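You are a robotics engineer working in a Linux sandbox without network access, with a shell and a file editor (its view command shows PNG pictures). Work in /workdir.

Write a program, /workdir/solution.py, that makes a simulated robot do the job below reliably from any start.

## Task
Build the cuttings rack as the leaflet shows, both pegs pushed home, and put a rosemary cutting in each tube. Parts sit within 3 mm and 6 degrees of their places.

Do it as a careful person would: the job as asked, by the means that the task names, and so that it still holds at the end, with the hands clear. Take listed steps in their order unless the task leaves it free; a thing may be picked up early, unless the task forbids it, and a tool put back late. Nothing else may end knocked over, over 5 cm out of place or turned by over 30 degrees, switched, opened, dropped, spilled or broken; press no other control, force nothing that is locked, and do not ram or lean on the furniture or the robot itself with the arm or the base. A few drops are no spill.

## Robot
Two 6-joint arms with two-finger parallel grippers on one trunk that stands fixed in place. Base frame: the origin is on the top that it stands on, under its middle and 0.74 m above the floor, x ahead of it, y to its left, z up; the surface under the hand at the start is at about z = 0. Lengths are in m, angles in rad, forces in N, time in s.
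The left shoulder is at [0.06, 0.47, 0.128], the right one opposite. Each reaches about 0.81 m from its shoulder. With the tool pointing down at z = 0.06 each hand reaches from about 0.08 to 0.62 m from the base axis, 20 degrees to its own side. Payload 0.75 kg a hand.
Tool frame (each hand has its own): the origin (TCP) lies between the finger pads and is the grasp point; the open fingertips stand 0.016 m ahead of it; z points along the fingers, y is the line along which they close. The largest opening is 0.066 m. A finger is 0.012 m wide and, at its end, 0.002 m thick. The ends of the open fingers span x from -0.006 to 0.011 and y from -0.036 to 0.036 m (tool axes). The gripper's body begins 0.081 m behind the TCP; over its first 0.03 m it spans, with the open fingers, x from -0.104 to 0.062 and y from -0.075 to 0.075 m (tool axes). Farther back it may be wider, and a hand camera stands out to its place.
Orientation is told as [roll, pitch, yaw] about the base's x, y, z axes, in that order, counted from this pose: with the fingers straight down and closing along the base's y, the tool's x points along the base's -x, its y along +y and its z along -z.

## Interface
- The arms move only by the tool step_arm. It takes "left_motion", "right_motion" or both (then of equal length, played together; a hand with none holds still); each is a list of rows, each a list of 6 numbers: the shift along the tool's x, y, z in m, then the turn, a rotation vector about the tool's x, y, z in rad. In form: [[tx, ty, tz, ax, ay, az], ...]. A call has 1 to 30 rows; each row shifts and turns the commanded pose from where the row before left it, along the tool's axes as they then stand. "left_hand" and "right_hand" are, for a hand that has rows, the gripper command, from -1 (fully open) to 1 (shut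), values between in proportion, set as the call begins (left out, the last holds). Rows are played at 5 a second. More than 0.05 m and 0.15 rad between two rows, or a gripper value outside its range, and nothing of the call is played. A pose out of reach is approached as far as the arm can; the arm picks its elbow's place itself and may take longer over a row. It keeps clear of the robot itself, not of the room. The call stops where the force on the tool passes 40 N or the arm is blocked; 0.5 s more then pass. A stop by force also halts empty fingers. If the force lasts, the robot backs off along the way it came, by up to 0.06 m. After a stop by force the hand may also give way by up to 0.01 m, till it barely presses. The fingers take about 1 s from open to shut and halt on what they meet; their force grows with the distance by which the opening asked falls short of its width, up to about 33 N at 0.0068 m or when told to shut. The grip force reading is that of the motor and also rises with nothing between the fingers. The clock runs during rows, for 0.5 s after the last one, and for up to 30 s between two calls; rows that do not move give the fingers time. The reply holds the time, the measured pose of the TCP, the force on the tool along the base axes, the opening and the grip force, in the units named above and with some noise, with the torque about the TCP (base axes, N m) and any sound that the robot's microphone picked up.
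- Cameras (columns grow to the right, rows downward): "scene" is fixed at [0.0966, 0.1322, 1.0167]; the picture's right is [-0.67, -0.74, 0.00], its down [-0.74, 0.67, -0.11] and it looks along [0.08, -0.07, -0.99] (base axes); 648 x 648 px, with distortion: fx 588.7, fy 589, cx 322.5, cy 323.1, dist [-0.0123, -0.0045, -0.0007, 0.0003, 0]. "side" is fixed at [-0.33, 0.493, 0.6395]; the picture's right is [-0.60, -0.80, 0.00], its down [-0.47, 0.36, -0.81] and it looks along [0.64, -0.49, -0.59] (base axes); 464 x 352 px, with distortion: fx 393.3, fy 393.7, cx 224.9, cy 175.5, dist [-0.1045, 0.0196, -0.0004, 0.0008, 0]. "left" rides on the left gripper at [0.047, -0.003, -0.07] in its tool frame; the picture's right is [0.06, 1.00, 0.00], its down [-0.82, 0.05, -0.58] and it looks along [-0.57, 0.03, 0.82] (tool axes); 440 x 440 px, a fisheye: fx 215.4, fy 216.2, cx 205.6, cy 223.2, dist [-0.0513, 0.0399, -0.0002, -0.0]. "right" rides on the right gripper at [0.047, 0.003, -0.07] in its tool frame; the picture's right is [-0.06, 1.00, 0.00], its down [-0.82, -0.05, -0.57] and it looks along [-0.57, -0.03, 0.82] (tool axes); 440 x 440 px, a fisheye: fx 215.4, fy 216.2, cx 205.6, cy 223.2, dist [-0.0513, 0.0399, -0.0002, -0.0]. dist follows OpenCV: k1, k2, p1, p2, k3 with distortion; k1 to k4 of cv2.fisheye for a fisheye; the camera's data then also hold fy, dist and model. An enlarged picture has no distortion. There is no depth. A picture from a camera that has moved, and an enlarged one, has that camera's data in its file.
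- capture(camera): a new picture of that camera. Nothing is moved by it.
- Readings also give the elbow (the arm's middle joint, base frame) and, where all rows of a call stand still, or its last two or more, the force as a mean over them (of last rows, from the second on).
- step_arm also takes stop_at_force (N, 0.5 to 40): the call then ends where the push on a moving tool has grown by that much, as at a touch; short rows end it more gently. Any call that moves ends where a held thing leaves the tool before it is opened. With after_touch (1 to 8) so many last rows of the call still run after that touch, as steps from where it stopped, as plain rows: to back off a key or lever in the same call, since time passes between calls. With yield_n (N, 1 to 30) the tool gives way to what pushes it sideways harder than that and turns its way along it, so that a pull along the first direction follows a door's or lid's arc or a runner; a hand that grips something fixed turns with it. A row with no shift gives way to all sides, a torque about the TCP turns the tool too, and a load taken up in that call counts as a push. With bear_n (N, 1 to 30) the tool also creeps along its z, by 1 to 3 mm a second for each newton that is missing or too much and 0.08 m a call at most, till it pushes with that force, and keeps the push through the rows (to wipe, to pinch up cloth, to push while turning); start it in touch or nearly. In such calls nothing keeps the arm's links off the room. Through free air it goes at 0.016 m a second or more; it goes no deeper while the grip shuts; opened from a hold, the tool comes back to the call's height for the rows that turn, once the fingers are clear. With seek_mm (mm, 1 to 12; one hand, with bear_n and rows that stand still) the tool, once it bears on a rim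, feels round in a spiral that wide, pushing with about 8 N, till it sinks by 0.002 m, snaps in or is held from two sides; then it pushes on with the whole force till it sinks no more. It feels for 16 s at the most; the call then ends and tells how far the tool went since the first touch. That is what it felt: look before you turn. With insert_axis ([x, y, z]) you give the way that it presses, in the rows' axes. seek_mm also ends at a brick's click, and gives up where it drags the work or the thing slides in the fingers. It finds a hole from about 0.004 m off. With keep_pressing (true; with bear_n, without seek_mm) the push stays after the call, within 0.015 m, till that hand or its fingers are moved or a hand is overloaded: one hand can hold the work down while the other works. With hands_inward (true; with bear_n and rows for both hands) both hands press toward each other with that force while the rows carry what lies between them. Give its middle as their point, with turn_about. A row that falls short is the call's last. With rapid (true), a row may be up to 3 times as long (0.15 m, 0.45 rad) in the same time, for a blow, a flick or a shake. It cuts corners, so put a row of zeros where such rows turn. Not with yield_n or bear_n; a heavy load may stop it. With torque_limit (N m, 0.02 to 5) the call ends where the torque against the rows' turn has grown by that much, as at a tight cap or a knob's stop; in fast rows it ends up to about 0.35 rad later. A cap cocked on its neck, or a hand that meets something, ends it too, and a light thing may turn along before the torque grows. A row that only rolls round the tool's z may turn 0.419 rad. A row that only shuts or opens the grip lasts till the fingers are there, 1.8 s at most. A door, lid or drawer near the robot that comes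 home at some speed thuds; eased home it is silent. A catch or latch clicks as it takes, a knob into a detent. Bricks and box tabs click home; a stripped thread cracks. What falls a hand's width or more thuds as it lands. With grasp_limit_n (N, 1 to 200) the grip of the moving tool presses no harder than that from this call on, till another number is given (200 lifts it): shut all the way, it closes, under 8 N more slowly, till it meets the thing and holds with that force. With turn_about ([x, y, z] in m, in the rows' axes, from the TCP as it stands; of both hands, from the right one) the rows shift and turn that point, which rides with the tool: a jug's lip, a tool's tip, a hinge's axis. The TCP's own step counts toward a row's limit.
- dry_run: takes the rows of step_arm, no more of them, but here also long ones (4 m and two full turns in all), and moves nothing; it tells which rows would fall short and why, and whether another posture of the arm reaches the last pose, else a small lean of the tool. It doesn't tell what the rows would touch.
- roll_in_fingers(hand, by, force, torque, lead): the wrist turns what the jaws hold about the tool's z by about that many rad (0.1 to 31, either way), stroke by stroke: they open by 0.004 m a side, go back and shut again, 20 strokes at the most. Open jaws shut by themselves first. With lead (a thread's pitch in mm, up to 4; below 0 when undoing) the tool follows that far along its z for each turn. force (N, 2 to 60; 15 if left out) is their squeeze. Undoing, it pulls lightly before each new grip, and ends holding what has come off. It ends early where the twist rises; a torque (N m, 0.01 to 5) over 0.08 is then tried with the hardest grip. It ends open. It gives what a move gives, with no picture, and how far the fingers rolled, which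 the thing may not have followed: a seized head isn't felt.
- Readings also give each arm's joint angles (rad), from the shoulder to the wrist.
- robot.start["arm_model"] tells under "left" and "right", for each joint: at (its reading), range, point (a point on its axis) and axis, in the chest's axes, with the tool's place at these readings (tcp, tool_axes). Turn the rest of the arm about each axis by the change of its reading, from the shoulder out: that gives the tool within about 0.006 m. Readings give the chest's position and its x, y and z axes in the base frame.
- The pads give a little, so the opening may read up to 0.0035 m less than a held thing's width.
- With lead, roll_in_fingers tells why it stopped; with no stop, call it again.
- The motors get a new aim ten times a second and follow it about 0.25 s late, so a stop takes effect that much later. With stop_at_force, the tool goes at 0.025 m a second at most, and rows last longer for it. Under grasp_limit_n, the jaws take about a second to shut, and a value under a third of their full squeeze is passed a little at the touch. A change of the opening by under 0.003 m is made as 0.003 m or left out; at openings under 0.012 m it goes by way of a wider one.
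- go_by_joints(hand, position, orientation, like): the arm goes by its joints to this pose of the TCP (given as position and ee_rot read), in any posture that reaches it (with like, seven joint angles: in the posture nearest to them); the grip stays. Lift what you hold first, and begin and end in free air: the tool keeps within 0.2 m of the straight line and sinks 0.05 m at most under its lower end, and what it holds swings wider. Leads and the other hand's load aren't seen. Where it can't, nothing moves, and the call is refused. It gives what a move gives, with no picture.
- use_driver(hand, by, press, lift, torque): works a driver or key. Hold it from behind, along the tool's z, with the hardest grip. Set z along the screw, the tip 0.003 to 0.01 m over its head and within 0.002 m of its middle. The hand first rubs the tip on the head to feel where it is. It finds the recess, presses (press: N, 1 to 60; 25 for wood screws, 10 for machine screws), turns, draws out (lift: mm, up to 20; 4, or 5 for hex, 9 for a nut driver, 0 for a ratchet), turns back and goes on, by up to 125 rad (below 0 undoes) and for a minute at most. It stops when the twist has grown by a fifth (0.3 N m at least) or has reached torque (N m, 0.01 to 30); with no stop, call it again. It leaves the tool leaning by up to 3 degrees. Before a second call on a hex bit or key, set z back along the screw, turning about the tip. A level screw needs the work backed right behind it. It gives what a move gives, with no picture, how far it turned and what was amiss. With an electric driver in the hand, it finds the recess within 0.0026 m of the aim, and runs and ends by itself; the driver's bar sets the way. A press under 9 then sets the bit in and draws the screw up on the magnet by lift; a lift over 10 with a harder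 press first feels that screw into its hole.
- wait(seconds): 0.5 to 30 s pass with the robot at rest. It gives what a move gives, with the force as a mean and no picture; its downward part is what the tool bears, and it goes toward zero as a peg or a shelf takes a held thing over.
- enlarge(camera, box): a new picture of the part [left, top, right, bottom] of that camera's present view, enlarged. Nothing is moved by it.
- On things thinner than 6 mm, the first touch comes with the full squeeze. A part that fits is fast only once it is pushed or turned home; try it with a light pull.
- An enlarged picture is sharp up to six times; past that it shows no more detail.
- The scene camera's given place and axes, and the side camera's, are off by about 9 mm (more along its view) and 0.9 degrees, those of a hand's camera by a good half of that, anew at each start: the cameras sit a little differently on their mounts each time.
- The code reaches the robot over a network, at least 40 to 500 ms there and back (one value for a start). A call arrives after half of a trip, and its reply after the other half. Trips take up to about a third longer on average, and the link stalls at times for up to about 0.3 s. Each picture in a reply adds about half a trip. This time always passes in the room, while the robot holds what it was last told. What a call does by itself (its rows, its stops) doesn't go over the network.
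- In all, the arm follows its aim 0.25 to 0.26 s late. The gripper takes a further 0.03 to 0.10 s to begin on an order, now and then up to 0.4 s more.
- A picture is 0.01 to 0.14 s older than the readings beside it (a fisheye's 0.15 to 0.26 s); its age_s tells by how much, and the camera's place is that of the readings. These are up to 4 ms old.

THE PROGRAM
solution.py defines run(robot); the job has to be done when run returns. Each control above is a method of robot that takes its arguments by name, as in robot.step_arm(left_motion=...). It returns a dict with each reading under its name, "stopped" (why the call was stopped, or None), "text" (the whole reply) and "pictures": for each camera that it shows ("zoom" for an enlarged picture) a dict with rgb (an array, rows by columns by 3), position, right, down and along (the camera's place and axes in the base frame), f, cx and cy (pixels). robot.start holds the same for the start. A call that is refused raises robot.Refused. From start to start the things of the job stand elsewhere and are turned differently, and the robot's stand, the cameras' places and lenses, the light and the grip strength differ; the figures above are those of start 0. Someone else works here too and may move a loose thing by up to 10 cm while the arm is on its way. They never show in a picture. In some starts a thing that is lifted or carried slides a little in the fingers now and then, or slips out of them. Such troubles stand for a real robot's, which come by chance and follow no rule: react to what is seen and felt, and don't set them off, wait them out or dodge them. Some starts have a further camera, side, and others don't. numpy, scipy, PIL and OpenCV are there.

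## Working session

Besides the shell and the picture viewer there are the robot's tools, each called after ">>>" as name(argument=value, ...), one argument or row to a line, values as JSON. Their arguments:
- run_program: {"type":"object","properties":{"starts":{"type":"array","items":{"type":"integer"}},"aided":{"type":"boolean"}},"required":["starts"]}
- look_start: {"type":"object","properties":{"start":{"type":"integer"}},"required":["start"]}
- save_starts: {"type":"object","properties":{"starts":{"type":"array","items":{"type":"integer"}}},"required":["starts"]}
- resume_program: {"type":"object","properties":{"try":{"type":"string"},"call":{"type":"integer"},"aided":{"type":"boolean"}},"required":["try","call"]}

Start 0 reads:
time: 0.0
left_position: [0.363, 0.3024, 0.2213]
left_ee_rot: [0.005, 0.009, 0.0]
left_force: [0.4, 0.1, -1.4]
left_wrist_torque: [0.03, 0.0, 0.01]
left_opening: 0.0659
left_grip_force: 0.2
left_joint angles: [0.506, -0.035, 0.0, 1.637, 0.0, 1.552, 0.504]
left_elbow: [0.103, 0.4459, 0.4301]
right_position: [0.3533, -0.0299, 0.2178]
right_ee_rot: [-0.012, 0.007, 0.002]
right_force: [0.1, 0.3, 0.3]
right_wrist_torque: [-0.02, 0.04, 0.0]
right_opening: 0.0659
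right_grip_force: 0.2
right_joint angles: [0.983, 0.84, 0.0, 0.269, 0.0, 2.047, 0.981]
right_elbow: [0.2061, -0.251, 0.2839]
chest position: [0.0, -0.0001, 0.128]
chest axes: [[1.0, 0.0004, 0.0], [-0.0004, 1.0, 0.0], [0.0, 0.0, 1.0]]
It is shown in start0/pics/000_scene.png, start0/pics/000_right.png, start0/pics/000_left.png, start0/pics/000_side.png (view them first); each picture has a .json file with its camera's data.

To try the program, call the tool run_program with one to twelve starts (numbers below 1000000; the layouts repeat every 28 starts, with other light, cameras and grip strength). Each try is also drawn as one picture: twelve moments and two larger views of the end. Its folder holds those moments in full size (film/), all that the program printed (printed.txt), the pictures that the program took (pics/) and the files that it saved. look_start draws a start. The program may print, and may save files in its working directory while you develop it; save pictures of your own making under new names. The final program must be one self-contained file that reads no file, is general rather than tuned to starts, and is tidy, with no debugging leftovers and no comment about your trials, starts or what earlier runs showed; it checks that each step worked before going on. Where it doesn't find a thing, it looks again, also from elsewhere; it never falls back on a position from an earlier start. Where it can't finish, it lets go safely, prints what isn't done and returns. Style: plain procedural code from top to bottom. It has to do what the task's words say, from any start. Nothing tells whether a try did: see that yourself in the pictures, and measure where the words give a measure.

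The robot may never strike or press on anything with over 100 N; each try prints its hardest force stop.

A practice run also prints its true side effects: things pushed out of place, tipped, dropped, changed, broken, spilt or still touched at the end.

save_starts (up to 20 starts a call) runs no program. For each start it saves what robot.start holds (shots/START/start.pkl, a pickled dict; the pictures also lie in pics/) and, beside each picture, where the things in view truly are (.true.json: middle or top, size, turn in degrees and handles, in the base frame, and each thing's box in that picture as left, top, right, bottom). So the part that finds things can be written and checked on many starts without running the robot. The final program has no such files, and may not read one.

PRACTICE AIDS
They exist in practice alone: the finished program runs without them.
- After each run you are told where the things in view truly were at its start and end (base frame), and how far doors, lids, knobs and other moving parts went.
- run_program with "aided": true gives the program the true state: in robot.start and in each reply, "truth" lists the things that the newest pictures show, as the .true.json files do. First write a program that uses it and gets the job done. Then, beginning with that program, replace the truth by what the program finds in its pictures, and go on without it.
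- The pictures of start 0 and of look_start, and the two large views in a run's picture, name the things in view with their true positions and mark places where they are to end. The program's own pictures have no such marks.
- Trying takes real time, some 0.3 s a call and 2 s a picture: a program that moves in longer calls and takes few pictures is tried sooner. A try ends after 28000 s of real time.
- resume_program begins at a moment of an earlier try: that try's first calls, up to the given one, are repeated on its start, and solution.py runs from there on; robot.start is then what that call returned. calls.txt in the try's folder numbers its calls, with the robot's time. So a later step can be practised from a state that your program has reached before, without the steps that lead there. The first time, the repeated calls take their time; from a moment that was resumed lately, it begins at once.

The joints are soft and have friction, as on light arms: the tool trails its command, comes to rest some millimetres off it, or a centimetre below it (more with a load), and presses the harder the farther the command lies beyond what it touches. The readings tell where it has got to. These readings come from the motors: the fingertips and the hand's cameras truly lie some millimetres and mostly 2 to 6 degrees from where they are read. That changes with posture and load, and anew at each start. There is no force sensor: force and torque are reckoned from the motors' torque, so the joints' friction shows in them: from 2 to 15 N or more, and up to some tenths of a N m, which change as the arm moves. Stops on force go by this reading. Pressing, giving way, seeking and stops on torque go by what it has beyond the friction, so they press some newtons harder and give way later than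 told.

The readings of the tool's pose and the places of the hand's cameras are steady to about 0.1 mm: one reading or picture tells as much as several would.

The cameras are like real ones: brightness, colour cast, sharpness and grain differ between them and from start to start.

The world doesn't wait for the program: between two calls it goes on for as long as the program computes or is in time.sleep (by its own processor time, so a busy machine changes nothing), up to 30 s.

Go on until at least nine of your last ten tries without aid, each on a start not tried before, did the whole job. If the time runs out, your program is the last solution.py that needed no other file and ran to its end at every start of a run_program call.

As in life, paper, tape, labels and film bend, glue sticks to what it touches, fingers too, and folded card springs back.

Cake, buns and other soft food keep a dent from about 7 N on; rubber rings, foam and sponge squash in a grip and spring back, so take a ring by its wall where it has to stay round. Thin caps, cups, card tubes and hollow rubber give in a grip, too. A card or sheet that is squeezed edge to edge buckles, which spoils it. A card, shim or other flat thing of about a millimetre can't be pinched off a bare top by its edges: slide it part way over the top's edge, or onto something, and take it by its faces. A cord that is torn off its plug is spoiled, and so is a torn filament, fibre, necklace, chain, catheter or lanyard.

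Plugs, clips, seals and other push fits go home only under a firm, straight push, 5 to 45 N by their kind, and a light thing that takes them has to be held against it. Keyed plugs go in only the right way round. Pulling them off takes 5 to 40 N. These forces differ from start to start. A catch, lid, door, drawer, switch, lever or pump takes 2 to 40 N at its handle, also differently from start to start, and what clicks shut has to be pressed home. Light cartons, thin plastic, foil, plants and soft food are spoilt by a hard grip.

```bash
cd /workdir; ls -laR . | head -50; cat start0/pics/*.json; nproc; free -g; python3 -V
```

```text
.:
total 16
drwxr-xr-x  4 agent agent 4096 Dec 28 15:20 .
drwxr-xr-x 22 root  root  4096 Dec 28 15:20 ..
drwxr-xr-x  2 agent agent 4096 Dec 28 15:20 pics
drwxr-xr-x  3 agent agent 4096 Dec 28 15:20 start0

./pics:
total 8
drwxr-xr-x 2 agent agent 4096 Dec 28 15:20 .
drwxr-xr-x 4 agent agent 4096 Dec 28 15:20 ..

./start0:
total 12
drwxr-xr-x 3 agent agent 4096 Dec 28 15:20 .
drwxr-xr-x 4 agent agent 4096 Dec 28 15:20 ..
drwxr-xr-x 2 agent agent 4096 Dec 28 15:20 pics

./start0/pics:
total 1524
drwxr-xr-x 2 agent agent   4096 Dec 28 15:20 .
drwxr-xr-x 3 agent agent   4096 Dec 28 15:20 ..
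-rw-r--r-- 1 agent agent    270 Jan  1  1970 000_left.json
-rw-r--r-- 1 agent agent 252892 Jan  1  1970 000_left.png
-rw-r--r-- 1 agent agent    274 Jan  1  1970 000_right.json
-rw-r--r-- 1 agent agent 287684 Jan  1  1970 000_right.png
-rw-r--r-- 1 agent agent    277 Jan  1  1970 000_scene.json
-rw-r--r-- 1 agent agent 715551 Jan  1  1970 000_scene.png
-rw-r--r-- 1 agent agent    275 Jan  1  1970 000_side.json
-rw-r--r-- 1 agent agent 272352 Jan  1  1970 000_side.png
{"position": [0.3154, 0.3, 0.2926], "right": [-0.0587, 0.9982, 0.0051], "down": [0.8222, 0.0454, 0.5674], "along": [0.5661, 0.0376, -0.8234], "f": 215.4, "cx": 205.6, "cy": 223.2, "fy": 216.2, "dist": [-0.0513, 0.0399, -0.0002, -0.0], "model": "fisheye", "age_s": 0.216}{"position": [0.3068, -0.026, 0.2883], "right": [0.0574, 0.9983, -0.0145], "down": [0.822, -0.0391, 0.5681], "along": [0.5665, -0.0445, -0.8228], "f": 215.4, "cx": 205.6, "cy": 223.2, "fy": 216.2, "dist": [-0.0513, 0.0399, -0.0002, -0.0], "model": "fisheye", "age_s": 0.202}{"position": [0.0966, 0.1322, 1.0167], "right": [-0.6693, -0.743, 0.0], "down": [-0.7386, 0.6654, -0.1086], "along": [0.0807, -0.0727, -0.9941], "f": 588.7, "cx": 322.5, "cy": 323.1, "fy": 589.0, "dist": [-0.0123, -0.0045, -0.0007, 0.0003, 0], "model": "radial", "age_s": 0.05}{"position": [-0.33, 0.493, 0.6395], "right": [-0.6049, -0.7963, 0.0], "down": [-0.4685, 0.356, -0.8086], "along": [0.6438, -0.4891, -0.5884], "f": 393.3, "cx": 224.9, "cy": 175.5, "fy": 393.7, "dist": [-0.1045, 0.0196, -0.0004, 0.0008, 0], "model": "radial", "age_s": 0.036}2
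               total        used        free      shared  buff/cache   available
Mem:               3           0           3           0           0           3
Swap:              0           0           0
Python 3.13.15
```

View /workdir/start0/pics/000_scene.png

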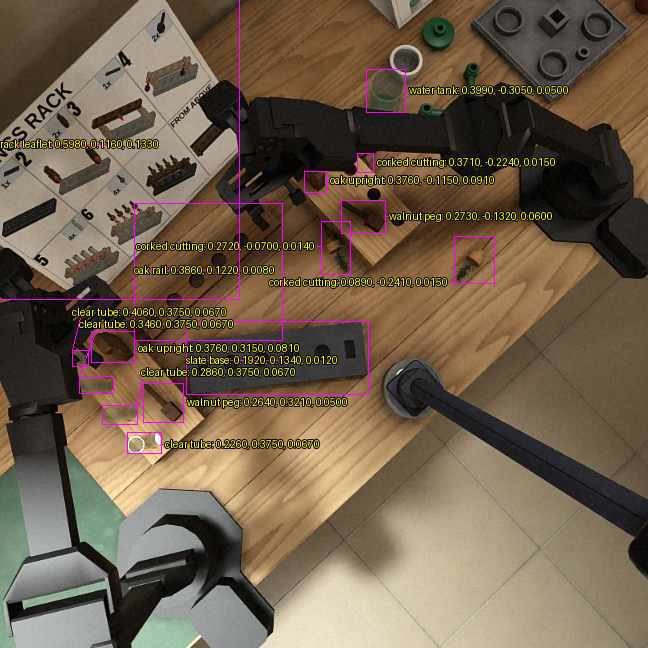

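View /workdir/start0/pics/000_right.png

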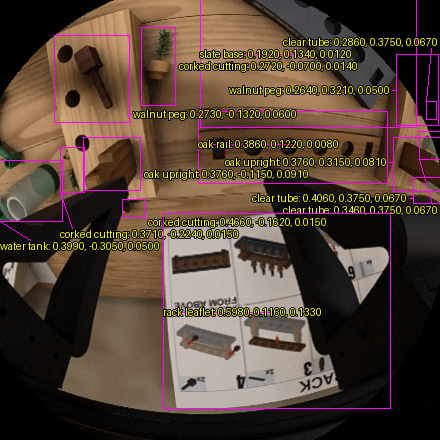

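View /workdir/start0/pics/000_left.png

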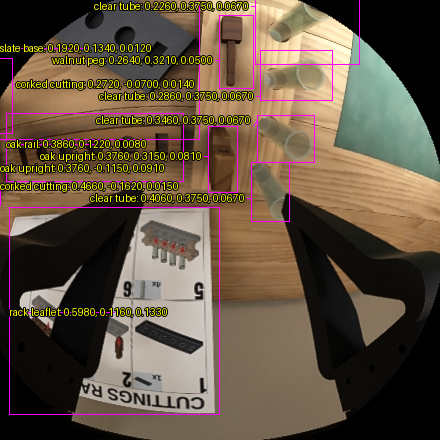

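View /workdir/start0/pics/000_side.png

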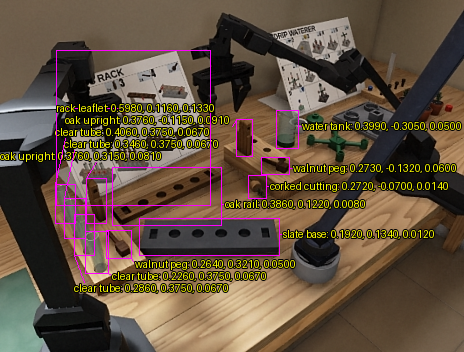

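>>> save_starts(
  starts=[0,1,2,3,4,5,6,7,8,9,10,11,12,13],
)

```text
shots/0: start.pkl, pics/000_scene.true.json, pics/000_right.true.json, pics/000_left.true.json, pics/000_side.true.json
shots/1: start.pkl, pics/000_scene.true.json, pics/000_right.true.json, pics/000_left.true.json, pics/000_side.true.json
shots/2: start.pkl, pics/000_scene.true.json, pics/000_right.true.json, pics/000_left.true.json, pics/000_side.true.json
shots/3: start.pkl, pics/000_scene.true.json, pics/000_right.true.json, pics/000_left.true.json, pics/000_side.true.json
shots/4: start.pkl, pics/000_scene.true.json, pics/000_right.true.json, pics/000_left.true.json, pics/000_side.true.json
shots/5: start.pkl, pics/000_scene.true.json, pics/000_right.true.json, pics/000_left.true.json, pics/000_side.true.json
shots/6: start.pkl, pics/000_scene.true.json, pics/000_right.true.json, pics/000_left.true.json, pics/000_side.true.json
shots/7: start.pkl, pics/000_scene.true.json, pics/000_right.true.json, pics/000_left.true.json, pics/000_side.true.json
shots/8: start.pkl, pics/000_scene.true.json, pics/000_right.true.json, pics/000_left.true.json, pics/000_side.true.json
shots/9: start.pkl, pics/000_scene.true.json, pics/000_right.true.json, pics/000_left.true.json, pics/000_side.true.json
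shots/10: start.pkl, pics/000_scene.true.json, pics/000_right.true.json, pics/000_left.true.json, pics/000_side.true.json
shots/11: start.pkl, pics/000_scene.true.json, pics/000_right.true.json, pics/000_left.true.json, pics/000_side.true.json
shots/12: start.pkl, pics/000_scene.true.json, pics/000_right.true.json, pics/000_left.true.json, pics/000_side.true.json
shots/13: start.pkl, pics/000_scene.true.json, pics/000_right.true.json, pics/000_left.true.json, pics/000_side.true.json
```

```bash
cd /workdir; ls -la shots/0 shots/0/pics; cat shots/0/pics/000_scene.true.json; echo; python3 -c "
import pickle
d=pickle.load(open('shots/0/start.pkl','rb'))
for k,v in d.items():
    if k=='pictures':
        for c,p in v.items(): print(c,{a:(b if a!='rgb' else b.shape) for a,b in p.items()})
    else: print(k,':',v)
"; pip list 2>/dev/null
```

```text
shots/0:
total 2864
drwxr-xr-x  3 agent agent    4096 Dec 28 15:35 .
drwxr-xr-x 16 agent agent    4096 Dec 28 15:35 ..
drwxr-xr-x  2 agent agent    4096 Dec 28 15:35 pics
-rw-r--r--  1 agent agent 2916731 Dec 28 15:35 start.pkl

shots/0/pics:
total 1512
drwxr-xr-x 2 agent agent   4096 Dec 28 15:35 .
drwxr-xr-x 3 agent agent   4096 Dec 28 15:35 ..
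-rw-r--r-- 1 agent agent    270 Jan  1  1970 000_left.json
-rw-r--r-- 1 agent agent 242845 Jan  1  1970 000_left.png
-rw-r--r-- 1 agent agent   2643 Jan  1  1970 000_left.true.json
-rw-r--r-- 1 agent agent    274 Jan  1  1970 000_right.json
-rw-r--r-- 1 agent agent 277116 Jan  1  1970 000_right.png
-rw-r--r-- 1 agent agent   2704 Jan  1  1970 000_right.true.json
-rw-r--r-- 1 agent agent    277 Jan  1  1970 000_scene.json
-rw-r--r-- 1 agent agent 718154 Jan  1  1970 000_scene.png
-rw-r--r-- 1 agent agent   2735 Jan  1  1970 000_scene.true.json
-rw-r--r-- 1 agent agent    275 Jan  1  1970 000_side.json
-rw-r--r-- 1 agent agent 260743 Jan  1  1970 000_side.png
-rw-r--r-- 1 agent agent   2674 Jan  1  1970 000_side.true.json
{"time_s": 0.0, "things": [{"name": "slate base", "centre": [0.192, 0.134, 0.012], "size": [0.3, 0.09, 0.024], "yaw": 54.0, "tilt": 0, "foot_top_z": [0.0, 0.024], "box": [186, 321, 368, 394]}, {"name": "oak rail", "centre": [0.386, 0.122, 0.008], "size": [0.3, 0.05, 0.016], "yaw": -89.0, "tilt": 0, "foot_top_z": [0.0, 0.016], "box": [134, 203, 282, 340]}, {"name": "oak upright", "centre": [0.376, 0.315, 0.081], "size": [0.016, 0.046, 0.113], "yaw": -90.0, "tilt": 0, "foot_top_z": [0.024, 0.137], "box": [91, 331, 134, 362]}, {"name": "walnut peg", "centre": [0.264, 0.321, 0.05], "size": [0.02, 0.08, 0.02], "yaw": -86.0, "tilt": 0, "foot_top_z": [0.04, 0.06], "box": [143, 383, 183, 422]}, {"name": "clear tube", "centre": [0.226, 0.375, 0.067], "size": [0.025, 0.025, 0.125], "yaw": -90.0, "tilt": 0, "foot_top_z": [0.004, 0.129], "box": [127, 432, 161, 453]}, {"name": "clear tube", "centre": [0.286, 0.375, 0.067], "size": [0.025, 0.025, 0.125], "yaw": -90.0, "tilt": 0, "foot_top_z": [0.004, 0.129], "box": [102, 405, 137, 424]}, {"name": "clear tube", "centre":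 [0.346, 0.375, 0.067], "size": [0.025, 0.025, 0.125], "yaw": -90.0, "tilt": 0, "foot_top_z": [0.004, 0.129], "box": [79, 376, 113, 393]}, {"name": "clear tube", "centre": [0.406, 0.375, 0.067], "size": [0.025, 0.025, 0.125], "yaw": -90.0, "tilt": 0, "foot_top_z": [0.004, 0.129], "box": [72, 350, 88, 366]}, {"name": "oak upright", "centre": [0.376, -0.115, 0.091], "size": [0.016, 0.046, 0.113], "yaw": -90.0, "tilt": 0, "foot_top_z": [0.034, 0.147], "box": [304, 171, 326, 192]}, {"name": "walnut peg", "centre": [0.273, -0.132, 0.06], "size": [0.02, 0.08, 0.02], "yaw": -75.0, "tilt": 0, "foot_top_z": [0.05, 0.07], "box": [341, 200, 385, 233]}, {"name": "corked cutting", "centre": [0.272, -0.07, 0.014], "size": [0.029, 0.029, 0.097], "yaw": -105.0, "tilt": 90, "foot_top_z": [-0.003, 0.031], "box": [321, 221, 350, 274]}, {"name": "corked cutting", "centre": [0.466, -0.162, 0.015], "size": [0.029, 0.029, 0.097], "yaw": -158.0, "tilt": 90, "foot_top_z": [0.0, 0.029]}, {"name": "corked cutting", "centre": [0.371, -0.224, 0.015], "size": [0.029, 0.029, 0.097], "yaw": 76.0, "tilt": 90, "foot_top_z": [0.0, 0.029], "box": [357, 153, 373, 172]}, {"name": "corked cutting", "centre": [0.089, -0.241, 0.015], "size": [0.029, 0.029, 0.097], "yaw": -172.0, "tilt": 90, "foot_top_z": [0.0, 0.029], "box": [454, 236, 494, 283]}, {"name": "rack leaflet", "centre": [0.598, 0.116, 0.133], "size": [0.42, 0.193, 0.265], "yaw": -85.0, "tilt": 0, "foot_top_z": [0.0, 0.265], "box": [-7, -7, 239, 299]}, {"name": "water tank", "centre": [0.399, -0.305, 0.05], "size": [0.059, 0.059, 0.1], "yaw": -90.0, "tilt": 0, "foot_top_z": [0.0, 0.1], "box": [366, 69, 405, 112]}]}
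stopped : None
text : time: 0.0
left_position: [0.363, 0.3024, 0.2213]
left_ee_rot: [0.005, 0.009, 0.0]
left_force: [0.4, 0.1, -1.4]
left_wrist_torque: [0.03, 0.0, 0.01]
left_opening: 0.0659
left_grip_force: 0.2
left_joint angles: [0.506, -0.035, 0.0, 1.637, 0.0, 1.552, 0.504]
left_elbow: [0.103, 0.4459, 0.4301]
right_position: [0.3533, -0.0299, 0.2178]
right_ee_rot: [-0.012, 0.007, 0.002]
right_force: [0.1, 0.3, 0.3]
right_wrist_torque: [-0.02, 0.04, 0.0]
right_opening: 0.0659
right_grip_force: 0.2
right_joint angles: [0.983, 0.84, 0.0, 0.269, 0.0, 2.047, 0.981]
right_elbow: [0.2061, -0.251, 0.2839]
chest position: [0.0, -0.0001, 0.128]
chest axes: [[1.0, 0.0004, 0.0], [-0.0004, 1.0, 0.0], [0.0, 0.0, 1.0]]
time : 0.0
left_position : [0.363, 0.3024, 0.2213]
left_ee_rot : [0.005, 0.009, 0.0]
left_force : [0.4, 0.1, -1.4]
left_wrist_torque : [0.03, 0.0, 0.01]
left_opening : 0.0659
left_grip_force : 0.2
left_joint angles : [0.506, -0.035, 0.0, 1.637, 0.0, 1.552, 0.504]
left_elbow : [0.103, 0.4459, 0.4301]
right_position : [0.3533, -0.0299, 0.2178]
right_ee_rot : [-0.012, 0.007, 0.002]
right_force : [0.1, 0.3, 0.3]
right_wrist_torque : [-0.02, 0.04, 0.0]
right_opening : 0.0659
right_grip_force : 0.2
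right_joint angles : [0.983, 0.84, 0.0, 0.269, 0.0, 2.047, 0.981]
right_elbow : [0.2061, -0.251, 0.2839]
chest position : [0.0, -0.0001, 0.128]
chest axes : [[1.0, 0.0004, 0.0], [-0.0004, 1.0, 0.0], [0.0, 0.0, 1.0]]
scene {'position': array([0.0966, 0.1322, 1.0167]), 'right': array([-0.6693, -0.743 ,  0.    ]), 'down': array([-0.7386,  0.6654, -0.1086]), 'along': array([ 0.0807, -0.0727, -0.9941]), 'f': 588.7, 'cx': 322.5, 'cy': 323.1, 'fy': 589.0, 'dist': array([-0.0123, -0.0045, -0.0007,  0.0003,  0.    ]), 'model': 'radial', 'age_s': 0.05, 'rgb': (648, 648, 3)}
right {'position': array([ 0.3068, -0.026 ,  0.2883]), 'right': array([ 0.0574,  0.9983, -0.0145]), 'down': array([ 0.822 , -0.0391,  0.5681]), 'along': array([ 0.5665, -0.0445, -0.8228]), 'f': 215.4, 'cx': 205.6, 'cy': 223.2, 'fy': 216.2, 'dist': array([-0.0513,  0.0399, -0.0002, -0.    ]), 'model': 'fisheye', 'age_s': 0.202, 'rgb': (440, 440, 3)}
left {'position': array([0.3154, 0.3   , 0.2926]), 'right': array([-0.0587,  0.9982,  0.0051]), 'down': array([0.8222, 0.0454, 0.5674]), 'along': array([ 0.5661,  0.0376, -0.8234]), 'f': 215.4, 'cx': 205.6, 'cy': 223.2, 'fy': 216.2, 'dist': array([-0.0513,  0.0399, -0.0002, -0.    ]), 'model': 'fisheye', 'age_s': 0.216, 'rgb': (440, 440, 3)}
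side {'position': array([-0.33  ,  0.493 ,  0.6395]), 'right': array([-0.6049, -0.7963,  0.    ]), 'down': array([-0.4685,  0.356 , -0.8086]), 'along': array([ 0.6438, -0.4891, -0.5884]), 'f': 393.3, 'cx': 224.9, 'cy': 175.5, 'fy': 393.7, 'dist': array([-0.1045,  0.0196, -0.0004,  0.0008,  0.    ]), 'model': 'radial', 'age_s': 0.036, 'rgb': (352, 464, 3)}
arm_model : {'left': {'at': [0.50615, -0.03526, 0.0, 1.63625, -0.00052, 1.55142, 0.50423], 'range': [[-3.05433, 3.05433], [-1.81514, 1.22173], [0.0, 0.0], [0.03491, 3.10669], [-3.05433, 3.05433], [-1.8326, 2.19911], [-3.05433, 3.05433]], 'point': [[0.06, 0.47, -0.048], [0.06, 0.47, 0.0], [0.06, 0.47, 0.0], [0.1028, 0.4463, 0.3019], [0.2777, 0.3493, 0.2959], [0.3651, 0.3009, 0.2928], [0.3641, 0.3015, 0.1881]], 'axis': [[0.0, 0.0, -1.0], [0.4849, 0.8746, 0.0], [0.0, 0.0, 0.0], [0.4849, 0.8746, 0.0], [-0.8742, 0.4846, 0.0303], [0.4849, 0.8746, 0.0006], [0.0093, -0.0058, 0.9999]], 'slides': [False, False, False, False, False, False, False], 'tcp': [0.3633, 0.302, 0.0931], 'tool_axes': [[-1.0, 0.0012, 0.0085], [0.0013, 1.0, 0.0058], [-0.0085, 0.0058, -0.9999]]}, 'right': {'at': [0.98314, 0.84003, 0.0, 0.26896, 0.00017, 2.04779, 0.98018], 'range': [[-3.05433, 3.05433], [-1.81514, 1.22173], [0.0, 0.0], [0.03491, 3.10669], [-3.05433, 3.05433], [-1.8326, 2.19911], [-3.05433, 3.05433]], 'point': [[0.06, -0.47, -0.048], [0.06, -0.47, 0.0], [0.06, -0.47, 0.0], [0.2059, -0.251, 0.1559], [0.3052, -0.102, 0.245], [0.3548, -0.0274, 0.2895], [0.3539, -0.0288, 0.1848]], 'axis': [[0.0, 0.0, 1.0], [-0.8323, 0.5544, 0.0], [0.0, 0.0, 0.0], [-0.8323, 0.5544, 0.0], [0.4964, 0.7451, 0.4454], [-0.8323, 0.5543, 0.0001], [-0.0086, -0.0127, -0.9999]], 'slides': [False, False, False, False, False, False, False], 'tcp': [0.3532, -0.03, 0.0898], 'tool_axes':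 [[-1.0, -0.0022, 0.0078], [-0.0023, 0.9999, -0.0127], [-0.0078, -0.0127, -0.9999]]}}
```

>>> save_starts(
  starts=[14,15,16,17,18,19,20,21,22,23,24,25,26,27],
)

```text
shots/14: start.pkl, pics/000_scene.true.json, pics/000_right.true.json, pics/000_left.true.json, pics/000_side.true.json
shots/15: start.pkl, pics/000_scene.true.json, pics/000_right.true.json, pics/000_left.true.json, pics/000_side.true.json
shots/16: start.pkl, pics/000_scene.true.json, pics/000_right.true.json, pics/000_left.true.json, pics/000_side.true.json
shots/17: start.pkl, pics/000_scene.true.json, pics/000_right.true.json, pics/000_left.true.json, pics/000_side.true.json
shots/18: start.pkl, pics/000_scene.true.json, pics/000_right.true.json, pics/000_left.true.json, pics/000_side.true.json
shots/19: start.pkl, pics/000_scene.true.json, pics/000_right.true.json, pics/000_left.true.json, pics/000_side.true.json
shots/20: start.pkl, pics/000_scene.true.json, pics/000_right.true.json, pics/000_left.true.json, pics/000_side.true.json
shots/21: start.pkl, pics/000_scene.true.json, pics/000_right.true.json, pics/000_left.true.json, pics/000_side.true.json
shots/22: start.pkl, pics/000_scene.true.json, pics/000_right.true.json, pics/000_left.true.json, pics/000_side.true.json
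shots/23: start.pkl, pics/000_scene.true.json, pics/000_right.true.json, pics/000_left.true.json, pics/000_side.true.json
shots/24: start.pkl, pics/000_scene.true.json, pics/000_right.true.json, pics/000_left.true.json, pics/000_side.true.json
shots/25: start.pkl, pics/000_scene.true.json, pics/000_right.true.json, pics/000_left.true.json, pics/000_side.true.json
shots/26: start.pkl, pics/000_scene.true.json, pics/000_right.true.json, pics/000_left.true.json, pics/000_side.true.json
shots/27: start.pkl, pics/000_scene.true.json, pics/000_right.true.json, pics/000_left.true.json, pics/000_side.true.json
```

```bash
cd /workdir; python3 -c "
import json,glob
for s in range(28):
    seen={}
    for c in ['scene','left','right','side']:
        try: d=json.load(open(f'shots/{s}/pics/000_{c}.true.json'))
        except Exception as e: print('no',c); continue
        for t in d['things']:
            seen[(t['name'],tuple(t['centre']))]=t
    print('--- start',s)
    for k,t in sorted(seen.items()):
        print('  ',t['name'],t['centre'],t['size'],t['yaw'],t['tilt'],t['foot_top_z'], {a:b for a,b in t.items() if a not in ('name','centre','size','yaw','tilt','foot_top_z','box')} or '')
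" | head -170
```

```text
--- start 0
   clear tube [0.226, 0.375, 0.067] [0.025, 0.025, 0.125] -90.0 0 [0.004, 0.129] 
   clear tube [0.286, 0.375, 0.067] [0.025, 0.025, 0.125] -90.0 0 [0.004, 0.129] 
   clear tube [0.346, 0.375, 0.067] [0.025, 0.025, 0.125] -90.0 0 [0.004, 0.129] 
   clear tube [0.406, 0.375, 0.067] [0.025, 0.025, 0.125] -90.0 0 [0.004, 0.129] 
   corked cutting [0.089, -0.241, 0.015] [0.029, 0.029, 0.097] -172.0 90 [0.0, 0.029] 
   corked cutting [0.272, -0.07, 0.014] [0.029, 0.029, 0.097] -105.0 90 [-0.003, 0.031] 
   corked cutting [0.371, -0.224, 0.015] [0.029, 0.029, 0.097] 76.0 90 [0.0, 0.029] 
   corked cutting [0.466, -0.162, 0.015] [0.029, 0.029, 0.097] -158.0 90 [0.0, 0.029] 
   oak rail [0.386, 0.122, 0.008] [0.3, 0.05, 0.016] -89.0 0 [0.0, 0.016] 
   oak upright [0.376, -0.115, 0.091] [0.016, 0.046, 0.113] -90.0 0 [0.034, 0.147] 
   oak upright [0.376, 0.315, 0.081] [0.016, 0.046, 0.113] -90.0 0 [0.024, 0.137] 
   rack leaflet [0.598, 0.116, 0.133] [0.42, 0.193, 0.265] -85.0 0 [0.0, 0.265] 
   slate base [0.192, 0.134, 0.012] [0.3, 0.09, 0.024] 54.0 0 [0.0, 0.024] 
   walnut peg [0.264, 0.321, 0.05] [0.02, 0.08, 0.02] -86.0 0 [0.04, 0.06] 
   walnut peg [0.273, -0.132, 0.06] [0.02, 0.08, 0.02] -75.0 0 [0.05, 0.07] 
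   water tank [0.399, -0.305, 0.05] [0.059, 0.059, 0.1] -90.0 0 [0.0, 0.1] 
--- start 1
   clear tube [0.176, 0.325, 0.067] [0.025, 0.025, 0.125] -90.0 0 [0.004, 0.129] 
   clear tube [0.236, 0.325, 0.067] [0.025, 0.025, 0.125] -90.0 0 [0.004, 0.129] 
   clear tube [0.296, 0.325, 0.067] [0.025, 0.025, 0.125] -90.0 0 [0.004, 0.129] 
   clear tube [0.356, 0.325, 0.067] [0.025, 0.025, 0.125] -90.0 0 [0.004, 0.129] 
   corked cutting [0.029, -0.15, 0.015] [0.029, 0.029, 0.097] 85.0 90 [0.0, 0.029] 
   corked cutting [0.112, -0.211, 0.015] [0.029, 0.029, 0.097] 163.0 90 [0.0, 0.029] 
   corked cutting [0.123, -0.297, 0.015] [0.029, 0.029, 0.097] 106.0 90 [0.0, 0.029] 
   corked cutting [0.313, -0.267, 0.014] [0.029, 0.029, 0.097] -79.0 90 [-0.003, 0.031] 
   oak rail [0.121, 0.065, 0.008] [0.3, 0.05, 0.016] -82.0 0 [0.0, 0.016] 
   oak upright [0.326, -0.165, 0.091] [0.016, 0.046, 0.113] -90.0 0 [0.034, 0.147] 
   oak upright [0.326, 0.265, 0.081] [0.016, 0.046, 0.113] -90.0 0 [0.024, 0.137] 
   slate base [0.275, 0.048, 0.012] [0.3, 0.09, 0.024] 98.0 0 [0.0, 0.024] 
   tank lid [0.389, -0.535, 0.015] [0.059, 0.059, 0.03] -90.0 0 [0.0, 0.03] 
   tank strainer [0.384, -0.445, 0.016] [0.059, 0.059, 0.031] -90.0 0 [0.0, 0.031] 
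   walnut peg [0.205, 0.269, 0.05] [0.02, 0.08, 0.02] -86.0 0 [0.04, 0.06] 
   walnut peg [0.221, -0.182, 0.06] [0.02, 0.08, 0.02] -89.0 0 [0.05, 0.07] 
--- start 2
   clear tube [0.226, 0.375, 0.067] [0.025, 0.025, 0.125] -90.0 0 [0.004, 0.129] 
   clear tube [0.286, 0.375, 0.067] [0.025, 0.025, 0.125] -90.0 0 [0.004, 0.129] 
   clear tube [0.346, 0.375, 0.067] [0.025, 0.025, 0.125] -90.0 0 [0.004, 0.129] 
   clear tube [0.406, 0.375, 0.067] [0.025, 0.025, 0.125] -90.0 0 [0.004, 0.129] 
   corked cutting [0.065, -0.24, 0.015] [0.029, 0.029, 0.097] 157.0 90 [0.0, 0.029] 
   corked cutting [0.149, -0.198, 0.015] [0.029, 0.029, 0.097] 122.0 90 [0.0, 0.029] 
   corked cutting [0.26, -0.303, 0.014] [0.029, 0.029, 0.097] -178.0 90 [-0.003, 0.031] 
   corked cutting [0.485, -0.208, 0.015] [0.029, 0.029, 0.097] -170.0 90 [0.0, 0.029] 
   oak rail [0.401, 0.088, 0.008] [0.3, 0.05, 0.016] -93.0 0 [0.0, 0.016] 
   oak upright [0.376, -0.115, 0.091] [0.016, 0.046, 0.113] -90.0 0 [0.034, 0.147] 
   oak upright [0.376, 0.315, 0.081] [0.016, 0.046, 0.113] -90.0 0 [0.024, 0.137] 
   rack leaflet [0.611, 0.07, 0.133] [0.42, 0.193, 0.265] -89.0 0 [0.0, 0.265] 
   slate base [0.262, 0.131, 0.012] [0.3, 0.09, 0.024] -73.0 0 [0.0, 0.024] 
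   walnut peg [0.261, 0.324, 0.05] [0.02, 0.08, 0.02] -80.0 0 [0.04, 0.06] 
   walnut peg [0.296, -0.126, 0.06] [0.02, 0.08, 0.02] -79.0 0 [0.05, 0.07] 
   water tank [0.399, -0.305, 0.05] [0.059, 0.059, 0.1] -90.0 0 [0.0, 0.1] 
--- start 3
   clear tube [0.226, 0.325, 0.067] [0.025, 0.025, 0.125] -90.0 0 [0.004, 0.129] 
   clear tube [0.286, 0.325, 0.067] [0.025, 0.025, 0.125] -90.0 0 [0.004, 0.129] 
   clear tube [0.346, 0.325, 0.067] [0.025, 0.025, 0.125] -90.0 0 [0.004, 0.129] 
   clear tube [0.406, 0.325, 0.067] [0.025, 0.025, 0.125] -90.0 0 [0.004, 0.129] 
   corked cutting [0.136, -0.104, 0.015] [0.029, 0.029, 0.097] -11.0 90 [0.0, 0.029] 
   corked cutting [0.211, -0.31, 0.015] [0.029, 0.029, 0.097] 99.0 90 [0.0, 0.029] 
   corked cutting [0.32, -0.306, 0.015] [0.029, 0.029, 0.097] -117.0 90 [0.0, 0.029] 
   corked cutting [0.503, -0.219, 0.015] [0.029, 0.029, 0.097] -175.0 90 [0.0, 0.029] 
   oak rail [0.377, 0.053, 0.008] [0.3, 0.05, 0.016] -102.0 0 [0.0, 0.016] 
   oak upright [0.376, -0.165, 0.091] [0.016, 0.046, 0.113] -90.0 0 [0.034, 0.147] 
   oak upright [0.376, 0.265, 0.081] [0.016, 0.046, 0.113] -90.0 0 [0.024, 0.137] 
   rack leaflet [0.58, 0.108, 0.133] [0.42, 0.193, 0.265] -97.0 0 [0.0, 0.265] 
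   slate base [0.256, 0.05, 0.012] [0.3, 0.09, 0.024] -90.0 0 [0.0, 0.024] 
   walnut peg [0.281, 0.265, 0.05] [0.02, 0.08, 0.02] 112.0 0 [0.04, 0.06] 
   walnut peg [0.292, -0.173, 0.06] [0.02, 0.08, 0.02] -105.0 0 [0.05, 0.07] 
   water tank [0.399, -0.355, 0.05] [0.059, 0.059, 0.1] -90.0 0 [0.0, 0.1] 
--- start 4
   clear tube [0.226, 0.375, 0.067] [0.025, 0.025, 0.125] -90.0 0 [0.004, 0.129] 
   clear tube [0.286, 0.375, 0.067] [0.025, 0.025, 0.125] -90.0 0 [0.004, 0.129] 
   clear tube [0.346, 0.375, 0.067] [0.025, 0.025, 0.125] -90.0 0 [0.004, 0.129] 
   clear tube [0.406, 0.375, 0.067] [0.025, 0.025, 0.125] -90.0 0 [0.004, 0.129] 
   corked cutting [0.071, -0.114, 0.015] [0.029, 0.029, 0.097] 102.0 90 [0.0, 0.029] 
   corked cutting [0.134, -0.019, 0.015] [0.029, 0.029, 0.097] -54.0 90 [0.0, 0.029] 
   corked cutting [0.152, -0.275, 0.014] [0.029, 0.029, 0.097] -53.0 90 [-0.003, 0.031] 
   corked cutting [0.484, -0.18, 0.015] [0.029, 0.029, 0.097] -143.0 90 [0.0, 0.029] 
   oak rail [0.371, 0.107, 0.008] [0.3, 0.05, 0.016] -92.0 0 [0.0, 0.016] 
   oak upright [0.376, -0.115, 0.091] [0.016, 0.046, 0.113] -90.0 0 [0.034, 0.147] 
   oak upright [0.376, 0.315, 0.081] [0.016, 0.046, 0.113] -90.0 0 [0.024, 0.137] 
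   rack leaflet [0.557, 0.135, 0.133] [0.42, 0.193, 0.265] -95.0 0 [0.0, 0.265] 
   slate base [0.265, 0.118, 0.012] [0.3, 0.09, 0.024] -87.0 0 [0.0, 0.024] 
   walnut peg [0.24, -0.124, 0.06] [0.02, 0.08, 0.02] -85.0 0 [0.05, 0.07] 
   walnut peg [0.289, 0.311, 0.05] [0.02, 0.08, 0.02] 77.0 0 [0.04, 0.06] 
   water tank [0.399, -0.305, 0.05] [0.059, 0.059, 0.1] -90.0 0 [0.0, 0.1] 
--- start 5
   clear tube [0.226, 0.275, 0.067] [0.025, 0.025, 0.125] -90.0 0 [0.004, 0.129] 
   clear tube [0.286, 0.275, 0.067] [0.025, 0.025, 0.125] -90.0 0 [0.004, 0.129] 
   clear tube [0.346, 0.275, 0.067] [0.025, 0.025, 0.125] -90.0 0 [0.004, 0.129] 
   clear tube [0.406, 0.275, 0.067] [0.025, 0.025, 0.125] -90.0 0 [0.004, 0.129] 
   corked cutting [0.08, 0.002, 0.014] [0.029, 0.029, 0.097] 147.0 90 [-0.006, 0.034] 
   corked cutting [0.081, -0.268, 0.015] [0.029, 0.029, 0.097] -152.0 90 [0.0, 0.029] 
   corked cutting [0.298, -0.361, 0.015] [0.029, 0.029, 0.097] 107.0 90 [0.0, 0.029] 
   corked cutting [0.475, -0.11, 0.014] [0.029, 0.029, 0.097] 151.0 90 [-0.003, 0.031] 
   oak rail [0.433, 0.002, 0.008] [0.3, 0.05, 0.016] -93.0 0 [0.0, 0.016] 
   oak upright [0.376, -0.215, 0.091] [0.016, 0.046, 0.113] -90.0 0 [0.034, 0.147] 
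   oak upright [0.376, 0.215, 0.081] [0.016, 0.046, 0.113] -90.0 0 [0.024, 0.137] 
   rack leaflet [0.608, 0.059, 0.133] [0.42, 0.193, 0.265] -87.0 0 [0.0, 0.265] 
   slate base [0.181, 0.007, 0.012] [0.3, 0.09, 0.024] 60.0 0 [0.0, 0.024] 
   walnut peg [0.222, 0.191, 0.05] [0.02, 0.08, 0.02] -115.0 0 [0.04, 0.06] 
   walnut peg [0.268, -0.225, 0.06] [0.02, 0.08, 0.02] -83.0 0 [0.05, 0.07] 
   water tank [0.399, -0.405, 0.05] [0.059, 0.059, 0.1] -90.0 0 [0.0, 0.1] 
--- start 6
   clear tube [0.226, 0.375, 0.067] [0.025, 0.025, 0.125] -90.0 0 [0.004, 0.129] 
   clear tube [0.286, 0.375, 0.067] [0.025, 0.025, 0.125] -90.0 0 [0.004, 0.129] 
   clear tube [0.346, 0.375, 0.067] [0.025, 0.025, 0.125] -90.0 0 [0.004, 0.129] 
   clear tube [0.406, 0.375, 0.067] [0.025, 0.025, 0.125] -90.0 0 [0.004, 0.129] 
   corked cutting [0.121, 0.087, 0.015] [0.029, 0.029, 0.097] -153.0 90 [0.0, 0.029] 
   corked cutting [0.147, -0.143, 0.014] [0.029, 0.029, 0.097] -177.0 90 [-0.006, 0.034] 
   corked cutting [0.161, -0.057, 0.014] [0.029, 0.029, 0.097] -31.0 90 [-0.006, 0.034] 
   corked cutting [0.247, -0.294, 0.015] [0.029, 0.029, 0.097] -104.0 90 [0.0, 0.029] 
   oak rail [0.393, 0.1, 0.008] [0.3, 0.05, 0.016] -89.0 0 [0.0, 0.016] 
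   oak upright [0.376, -0.115, 0.091] [0.016, 0.046, 0.113] -90.0 0 [0.034, 0.147] 
   oak upright [0.376, 0.315, 0.081] [0.016, 0.046, 0.113] -90.0 0 [0.024, 0.137] 
   rack leaflet [0.56, 0.072, 0.133] [0.42, 0.193, 0.265] -92.0 0 [0.0, 0.265] 
   slate base [0.285, 0.108, 0.012] [0.3, 0.09, 0.024] -95.0 0 [0.0, 0.024] 
   walnut peg [0.261, -0.133, 0.06] [0.02, 0.08, 0.02] 150.0 0 [0.05, 0.07] 
   walnut peg [0.275, 0.324, 0.05] [0.02, 0.08, 0.02] -98.0 0 [0.04, 0.06] 
   water tank [0.399, -0.305, 0.05] [0.059, 0.059, 0.1] -90.0 0 [0.0, 0.1] 
--- start 7
   clear tube [0.226, 0.175, 0.067] [0.025, 0.025, 0.125] -90.0 0 [0.004, 0.129] 
   clear tube [0.286, 0.175, 0.067] [0.025, 0.025, 0.125] -90.0 0 [0.004, 0.129] 
   clear tube [0.346, 0.175, 0.067] [0.025, 0.025, 0.125] -90.0 0 [0.004, 0.129] 
   clear tube [0.406, 0.175, 0.067] [0.025, 0.025, 0.125] -90.0 0 [0.004, 0.129] 
   corked cutting [0.072, -0.141, 0.015] [0.029, 0.029, 0.097] -119.0 90 [0.0, 0.029] 
   corked cutting [0.196, -0.082, 0.014] [0.029, 0.029, 0.097] -55.0 90 [-0.003, 0.031] 
   corked cutting [0.293, -0.483, 0.015] [0.029, 0.029, 0.097] 137.0 90 [0.0, 0.029] 
   corked cutting [0.473, -0.456, 0.015] [0.029, 0.029, 0.097] -10.0 90 [0.0, 0.029] 
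   oak rail [0.4, -0.108, 0.008] [0.3, 0.05, 0.016] -89.0 0 [0.0, 0.016] 
   oak upright [0.376, -0.315, 0.091] [0.016, 0.046, 0.113] -90.0 0 [0.034, 0.147] 
   oak upright [0.376, 0.115, 0.081] [0.016, 0.046, 0.113] -90.0 0 [0.024, 0.137] 
   rack leaflet [0.581, -0.114, 0.133] [0.42, 0.193, 0.265] -90.0 0 [0.0, 0.265] 
   slate base [0.282, -0.103, 0.012] [0.3, 0.09, 0.024] -94.0 0 [0.0, 0.024] 
   walnut peg [0.264, 0.117, 0.05] [0.02, 0.08, 0.02] -63.0 0 [0.04, 0.06] 
   walnut peg [0.28, -0.323, 0.06] [0.02, 0.08, 0.02] -87.0 0 [0.05, 0.07] 
   water tank [0.399, -0.505, 0.05] [0.059, 0.059, 0.1] -90.0 0 [0.0, 0.1] 
--- start 8
   clear tube [0.176, 0.325, 0.067] [0.025, 0.025, 0.125] -90.0 0 [0.004, 0.129] 
   clear tube [0.236, 0.325, 0.067] [0.025, 0.025, 0.125] -90.0 0 [0.004, 0.129] 
   clear tube [0.296, 0.325, 0.067] [0.025, 0.025, 0.125] -90.0 0 [0.004, 0.129] 
   clear tube [0.356, 0.325, 0.067] [0.025, 0.025, 0.125] -90.0 0 [0.004, 0.129] 
   corked cutting [0.015, -0.27, 0.015] [0.029, 0.029, 0.097] 78.0 90 [0.0, 0.029] 
   corked cutting [0.121, -0.222, 0.015] [0.029, 0.029, 0.097] 23.0 90 [0.0, 0.029] 
   corked cutting [0.254, -0.318, 0.015] [0.029, 0.029, 0.097] 68.0 90 [0.0, 0.029] 
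   corked cutting [0.462, -0.235, 0.015] [0.029, 0.029, 0.097] 156.0 90 [0.0, 0.029] 
   oak rail [0.321, 0.073, 0.008] [0.3, 0.05, 0.016] -91.0 0 [0.0, 0.016] 
   oak upright [0.326, -0.165, 0.091] [0.016, 0.046, 0.113] -90.0 0 [0.034, 0.147] 
   oak upright [0.326, 0.265, 0.081] [0.016, 0.046, 0.113] -90.0 0 [0.024, 0.137] 
   slate base [0.228, 0.037, 0.012] [0.3, 0.09, 0.024] -89.0 0 [0.0, 0.024] 
   tank lid [0.389, -0.535, 0.015] [0.059, 0.059, 0.03] -90.0 0 [0.0, 0.03] 
   tank strainer [0.384, -0.445, 0.016] [0.059, 0.059, 0.031] -90.0 0 [0.0, 0.031] 
   walnut peg [0.202, -0.183, 0.06] [0.02, 0.08, 0.02] -90.0 0 [0.05, 0.07] 
   walnut peg [0.205, 0.275, 0.05] [0.02, 0.08, 0.02] -94.0 0 [0.04, 0.06] 
--- start 9
   clear tube [0.226, 0.275, 0.067] [0.025, 0.025, 0.125] -90.0 0 [0.004, 0.129] 
   clear tube [0.286, 0.275, 0.067] [0.025, 0.025, 0.125] -90.0 0 [0.004, 0.129] 
   clear tube [0.346, 0.275, 0.067] [0.025, 0.025, 0.125] -90.0 0 [0.004, 0.129] 
   clear tube [0.406, 0.275, 0.067] [0.025, 0.025, 0.125] -90.0 0 [0.004, 0.129] 
   corked cutting [0.153, -0.246, 0.015] [0.029, 0.029, 0.097] 57.0 90 [0.0, 0.029] 
   corked cutting [0.16, -0.191, 0.015] [0.029, 0.029, 0.097] -83.0 90 [0.0, 0.029] 
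   corked cutting [0.238, -0.413, 0.014] [0.029, 0.029, 0.097] -174.0 90 [-0.003, 0.031] 
   corked cutting [0.489, -0.252, 0.015] [0.029, 0.029, 0.097] -115.0 90 [0.0, 0.029] 
   oak rail [0.391, 0.014, 0.008] [0.3, 0.05, 0.016] -92.0 0 [0.0, 0.016] 
   oak upright [0.376, -0.215, 0.091] [0.016, 0.046, 0.113] -90.0 0 [0.034, 0.147] 
   oak upright [0.376, 0.215, 0.081] [0.016, 0.046, 0.113] -90.0 0 [0.024, 0.137] 
   rack leaflet [0.581, 0.033, 0.133] [0.42, 0.193, 0.265] -93.0 0 [0.0, 0.265] 
   slate base [0.196, 0.008, 0.012] [0.3, 0.09, 0.024] 58.0 0 [0.0, 0.024] 
   walnut peg [0.245, 0.222, 0.05] [0.02, 0.08, 0.02] -88.0 0 [0.04, 0.06] 
   walnut peg [0.261, -0.22, 0.06] [0.02, 0.08, 0.02] 94.0 0 [0.05, 0.07] 
   water tank [0.399, -0.405, 0.05] [0.059, 0.059, 0.1] -90.0 0 [0.0, 0.1] Traceback (most recent call last):
  File "<string>", line 12, in <module>
    print('  ',t['name'],t['centre'],t['size'],t['yaw'],t['tilt'],t['foot_top_z'], {a:b for a,b in t.items() if a not in ('name','centre','size','yaw','tilt','foot_top_z','box')} or '')
    ~~~~~^^^^^^^^^^^^^^^^^^^^^^^^^^^^^^^^^^^^^^^^^^^^^^^^^^^^^^^^^^^^^^^^^^^^^^^^^^^^^^^^^^^^^^^^^^^^^^^^^^^^^^^^^^^^^^^^^^^^^^^^^^^^^^^^^^^^^^^^^^^^^^^^^^^^^^^^^^^^^^^^^^^^^^^^^^^^^^^^
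BrokenPipeError: [Errno 32] Broken pipe
```

```bash
cd /workdir; mkdir -p v; python3 -c "
from PIL import Image
import numpy as np
for g in range(4):
    W=Image.new('RGB',(648*3,648*2))
    for i in range(6):
        s=g*6+i
        W.paste(Image.open(f'shots/{s}/pics/000_scene.png'),((i%3)*648,(i//3)*648))
    W.save(f'v/scenes{g}.png')
"; python3 -c "import cv2,scipy,numpy,PIL;print(cv2.__version__,scipy.__version__,numpy.__version__,PIL.__version__)"; python3 -c "import matplotlib" ; python3 -c "import torch"; python3 -c "import mujoco"; which gcc g++ cc
```

```text
4.12.0 1.16.1 2.3.5 12.3.0Traceback (most recent call last):
  File "<string>", line 1, in <module>
    import matplotlib
ModuleNotFoundError: No module named 'matplotlib'
Traceback (most recent call last):
  File "<string>", line 1, in <module>
    import torch
ModuleNotFoundError: No module named 'torch'
which: no gcc in (/usr/local/sbin:/usr/local/bin:/usr/sbin:/usr/bin:/sbin:/bin)
which: no g++ in (/usr/local/sbin:/usr/local/bin:/usr/sbin:/usr/bin:/sbin:/bin)
which: no cc in (/usr/local/sbin:/usr/local/bin:/usr/sbin:/usr/bin:/sbin:/bin)
```

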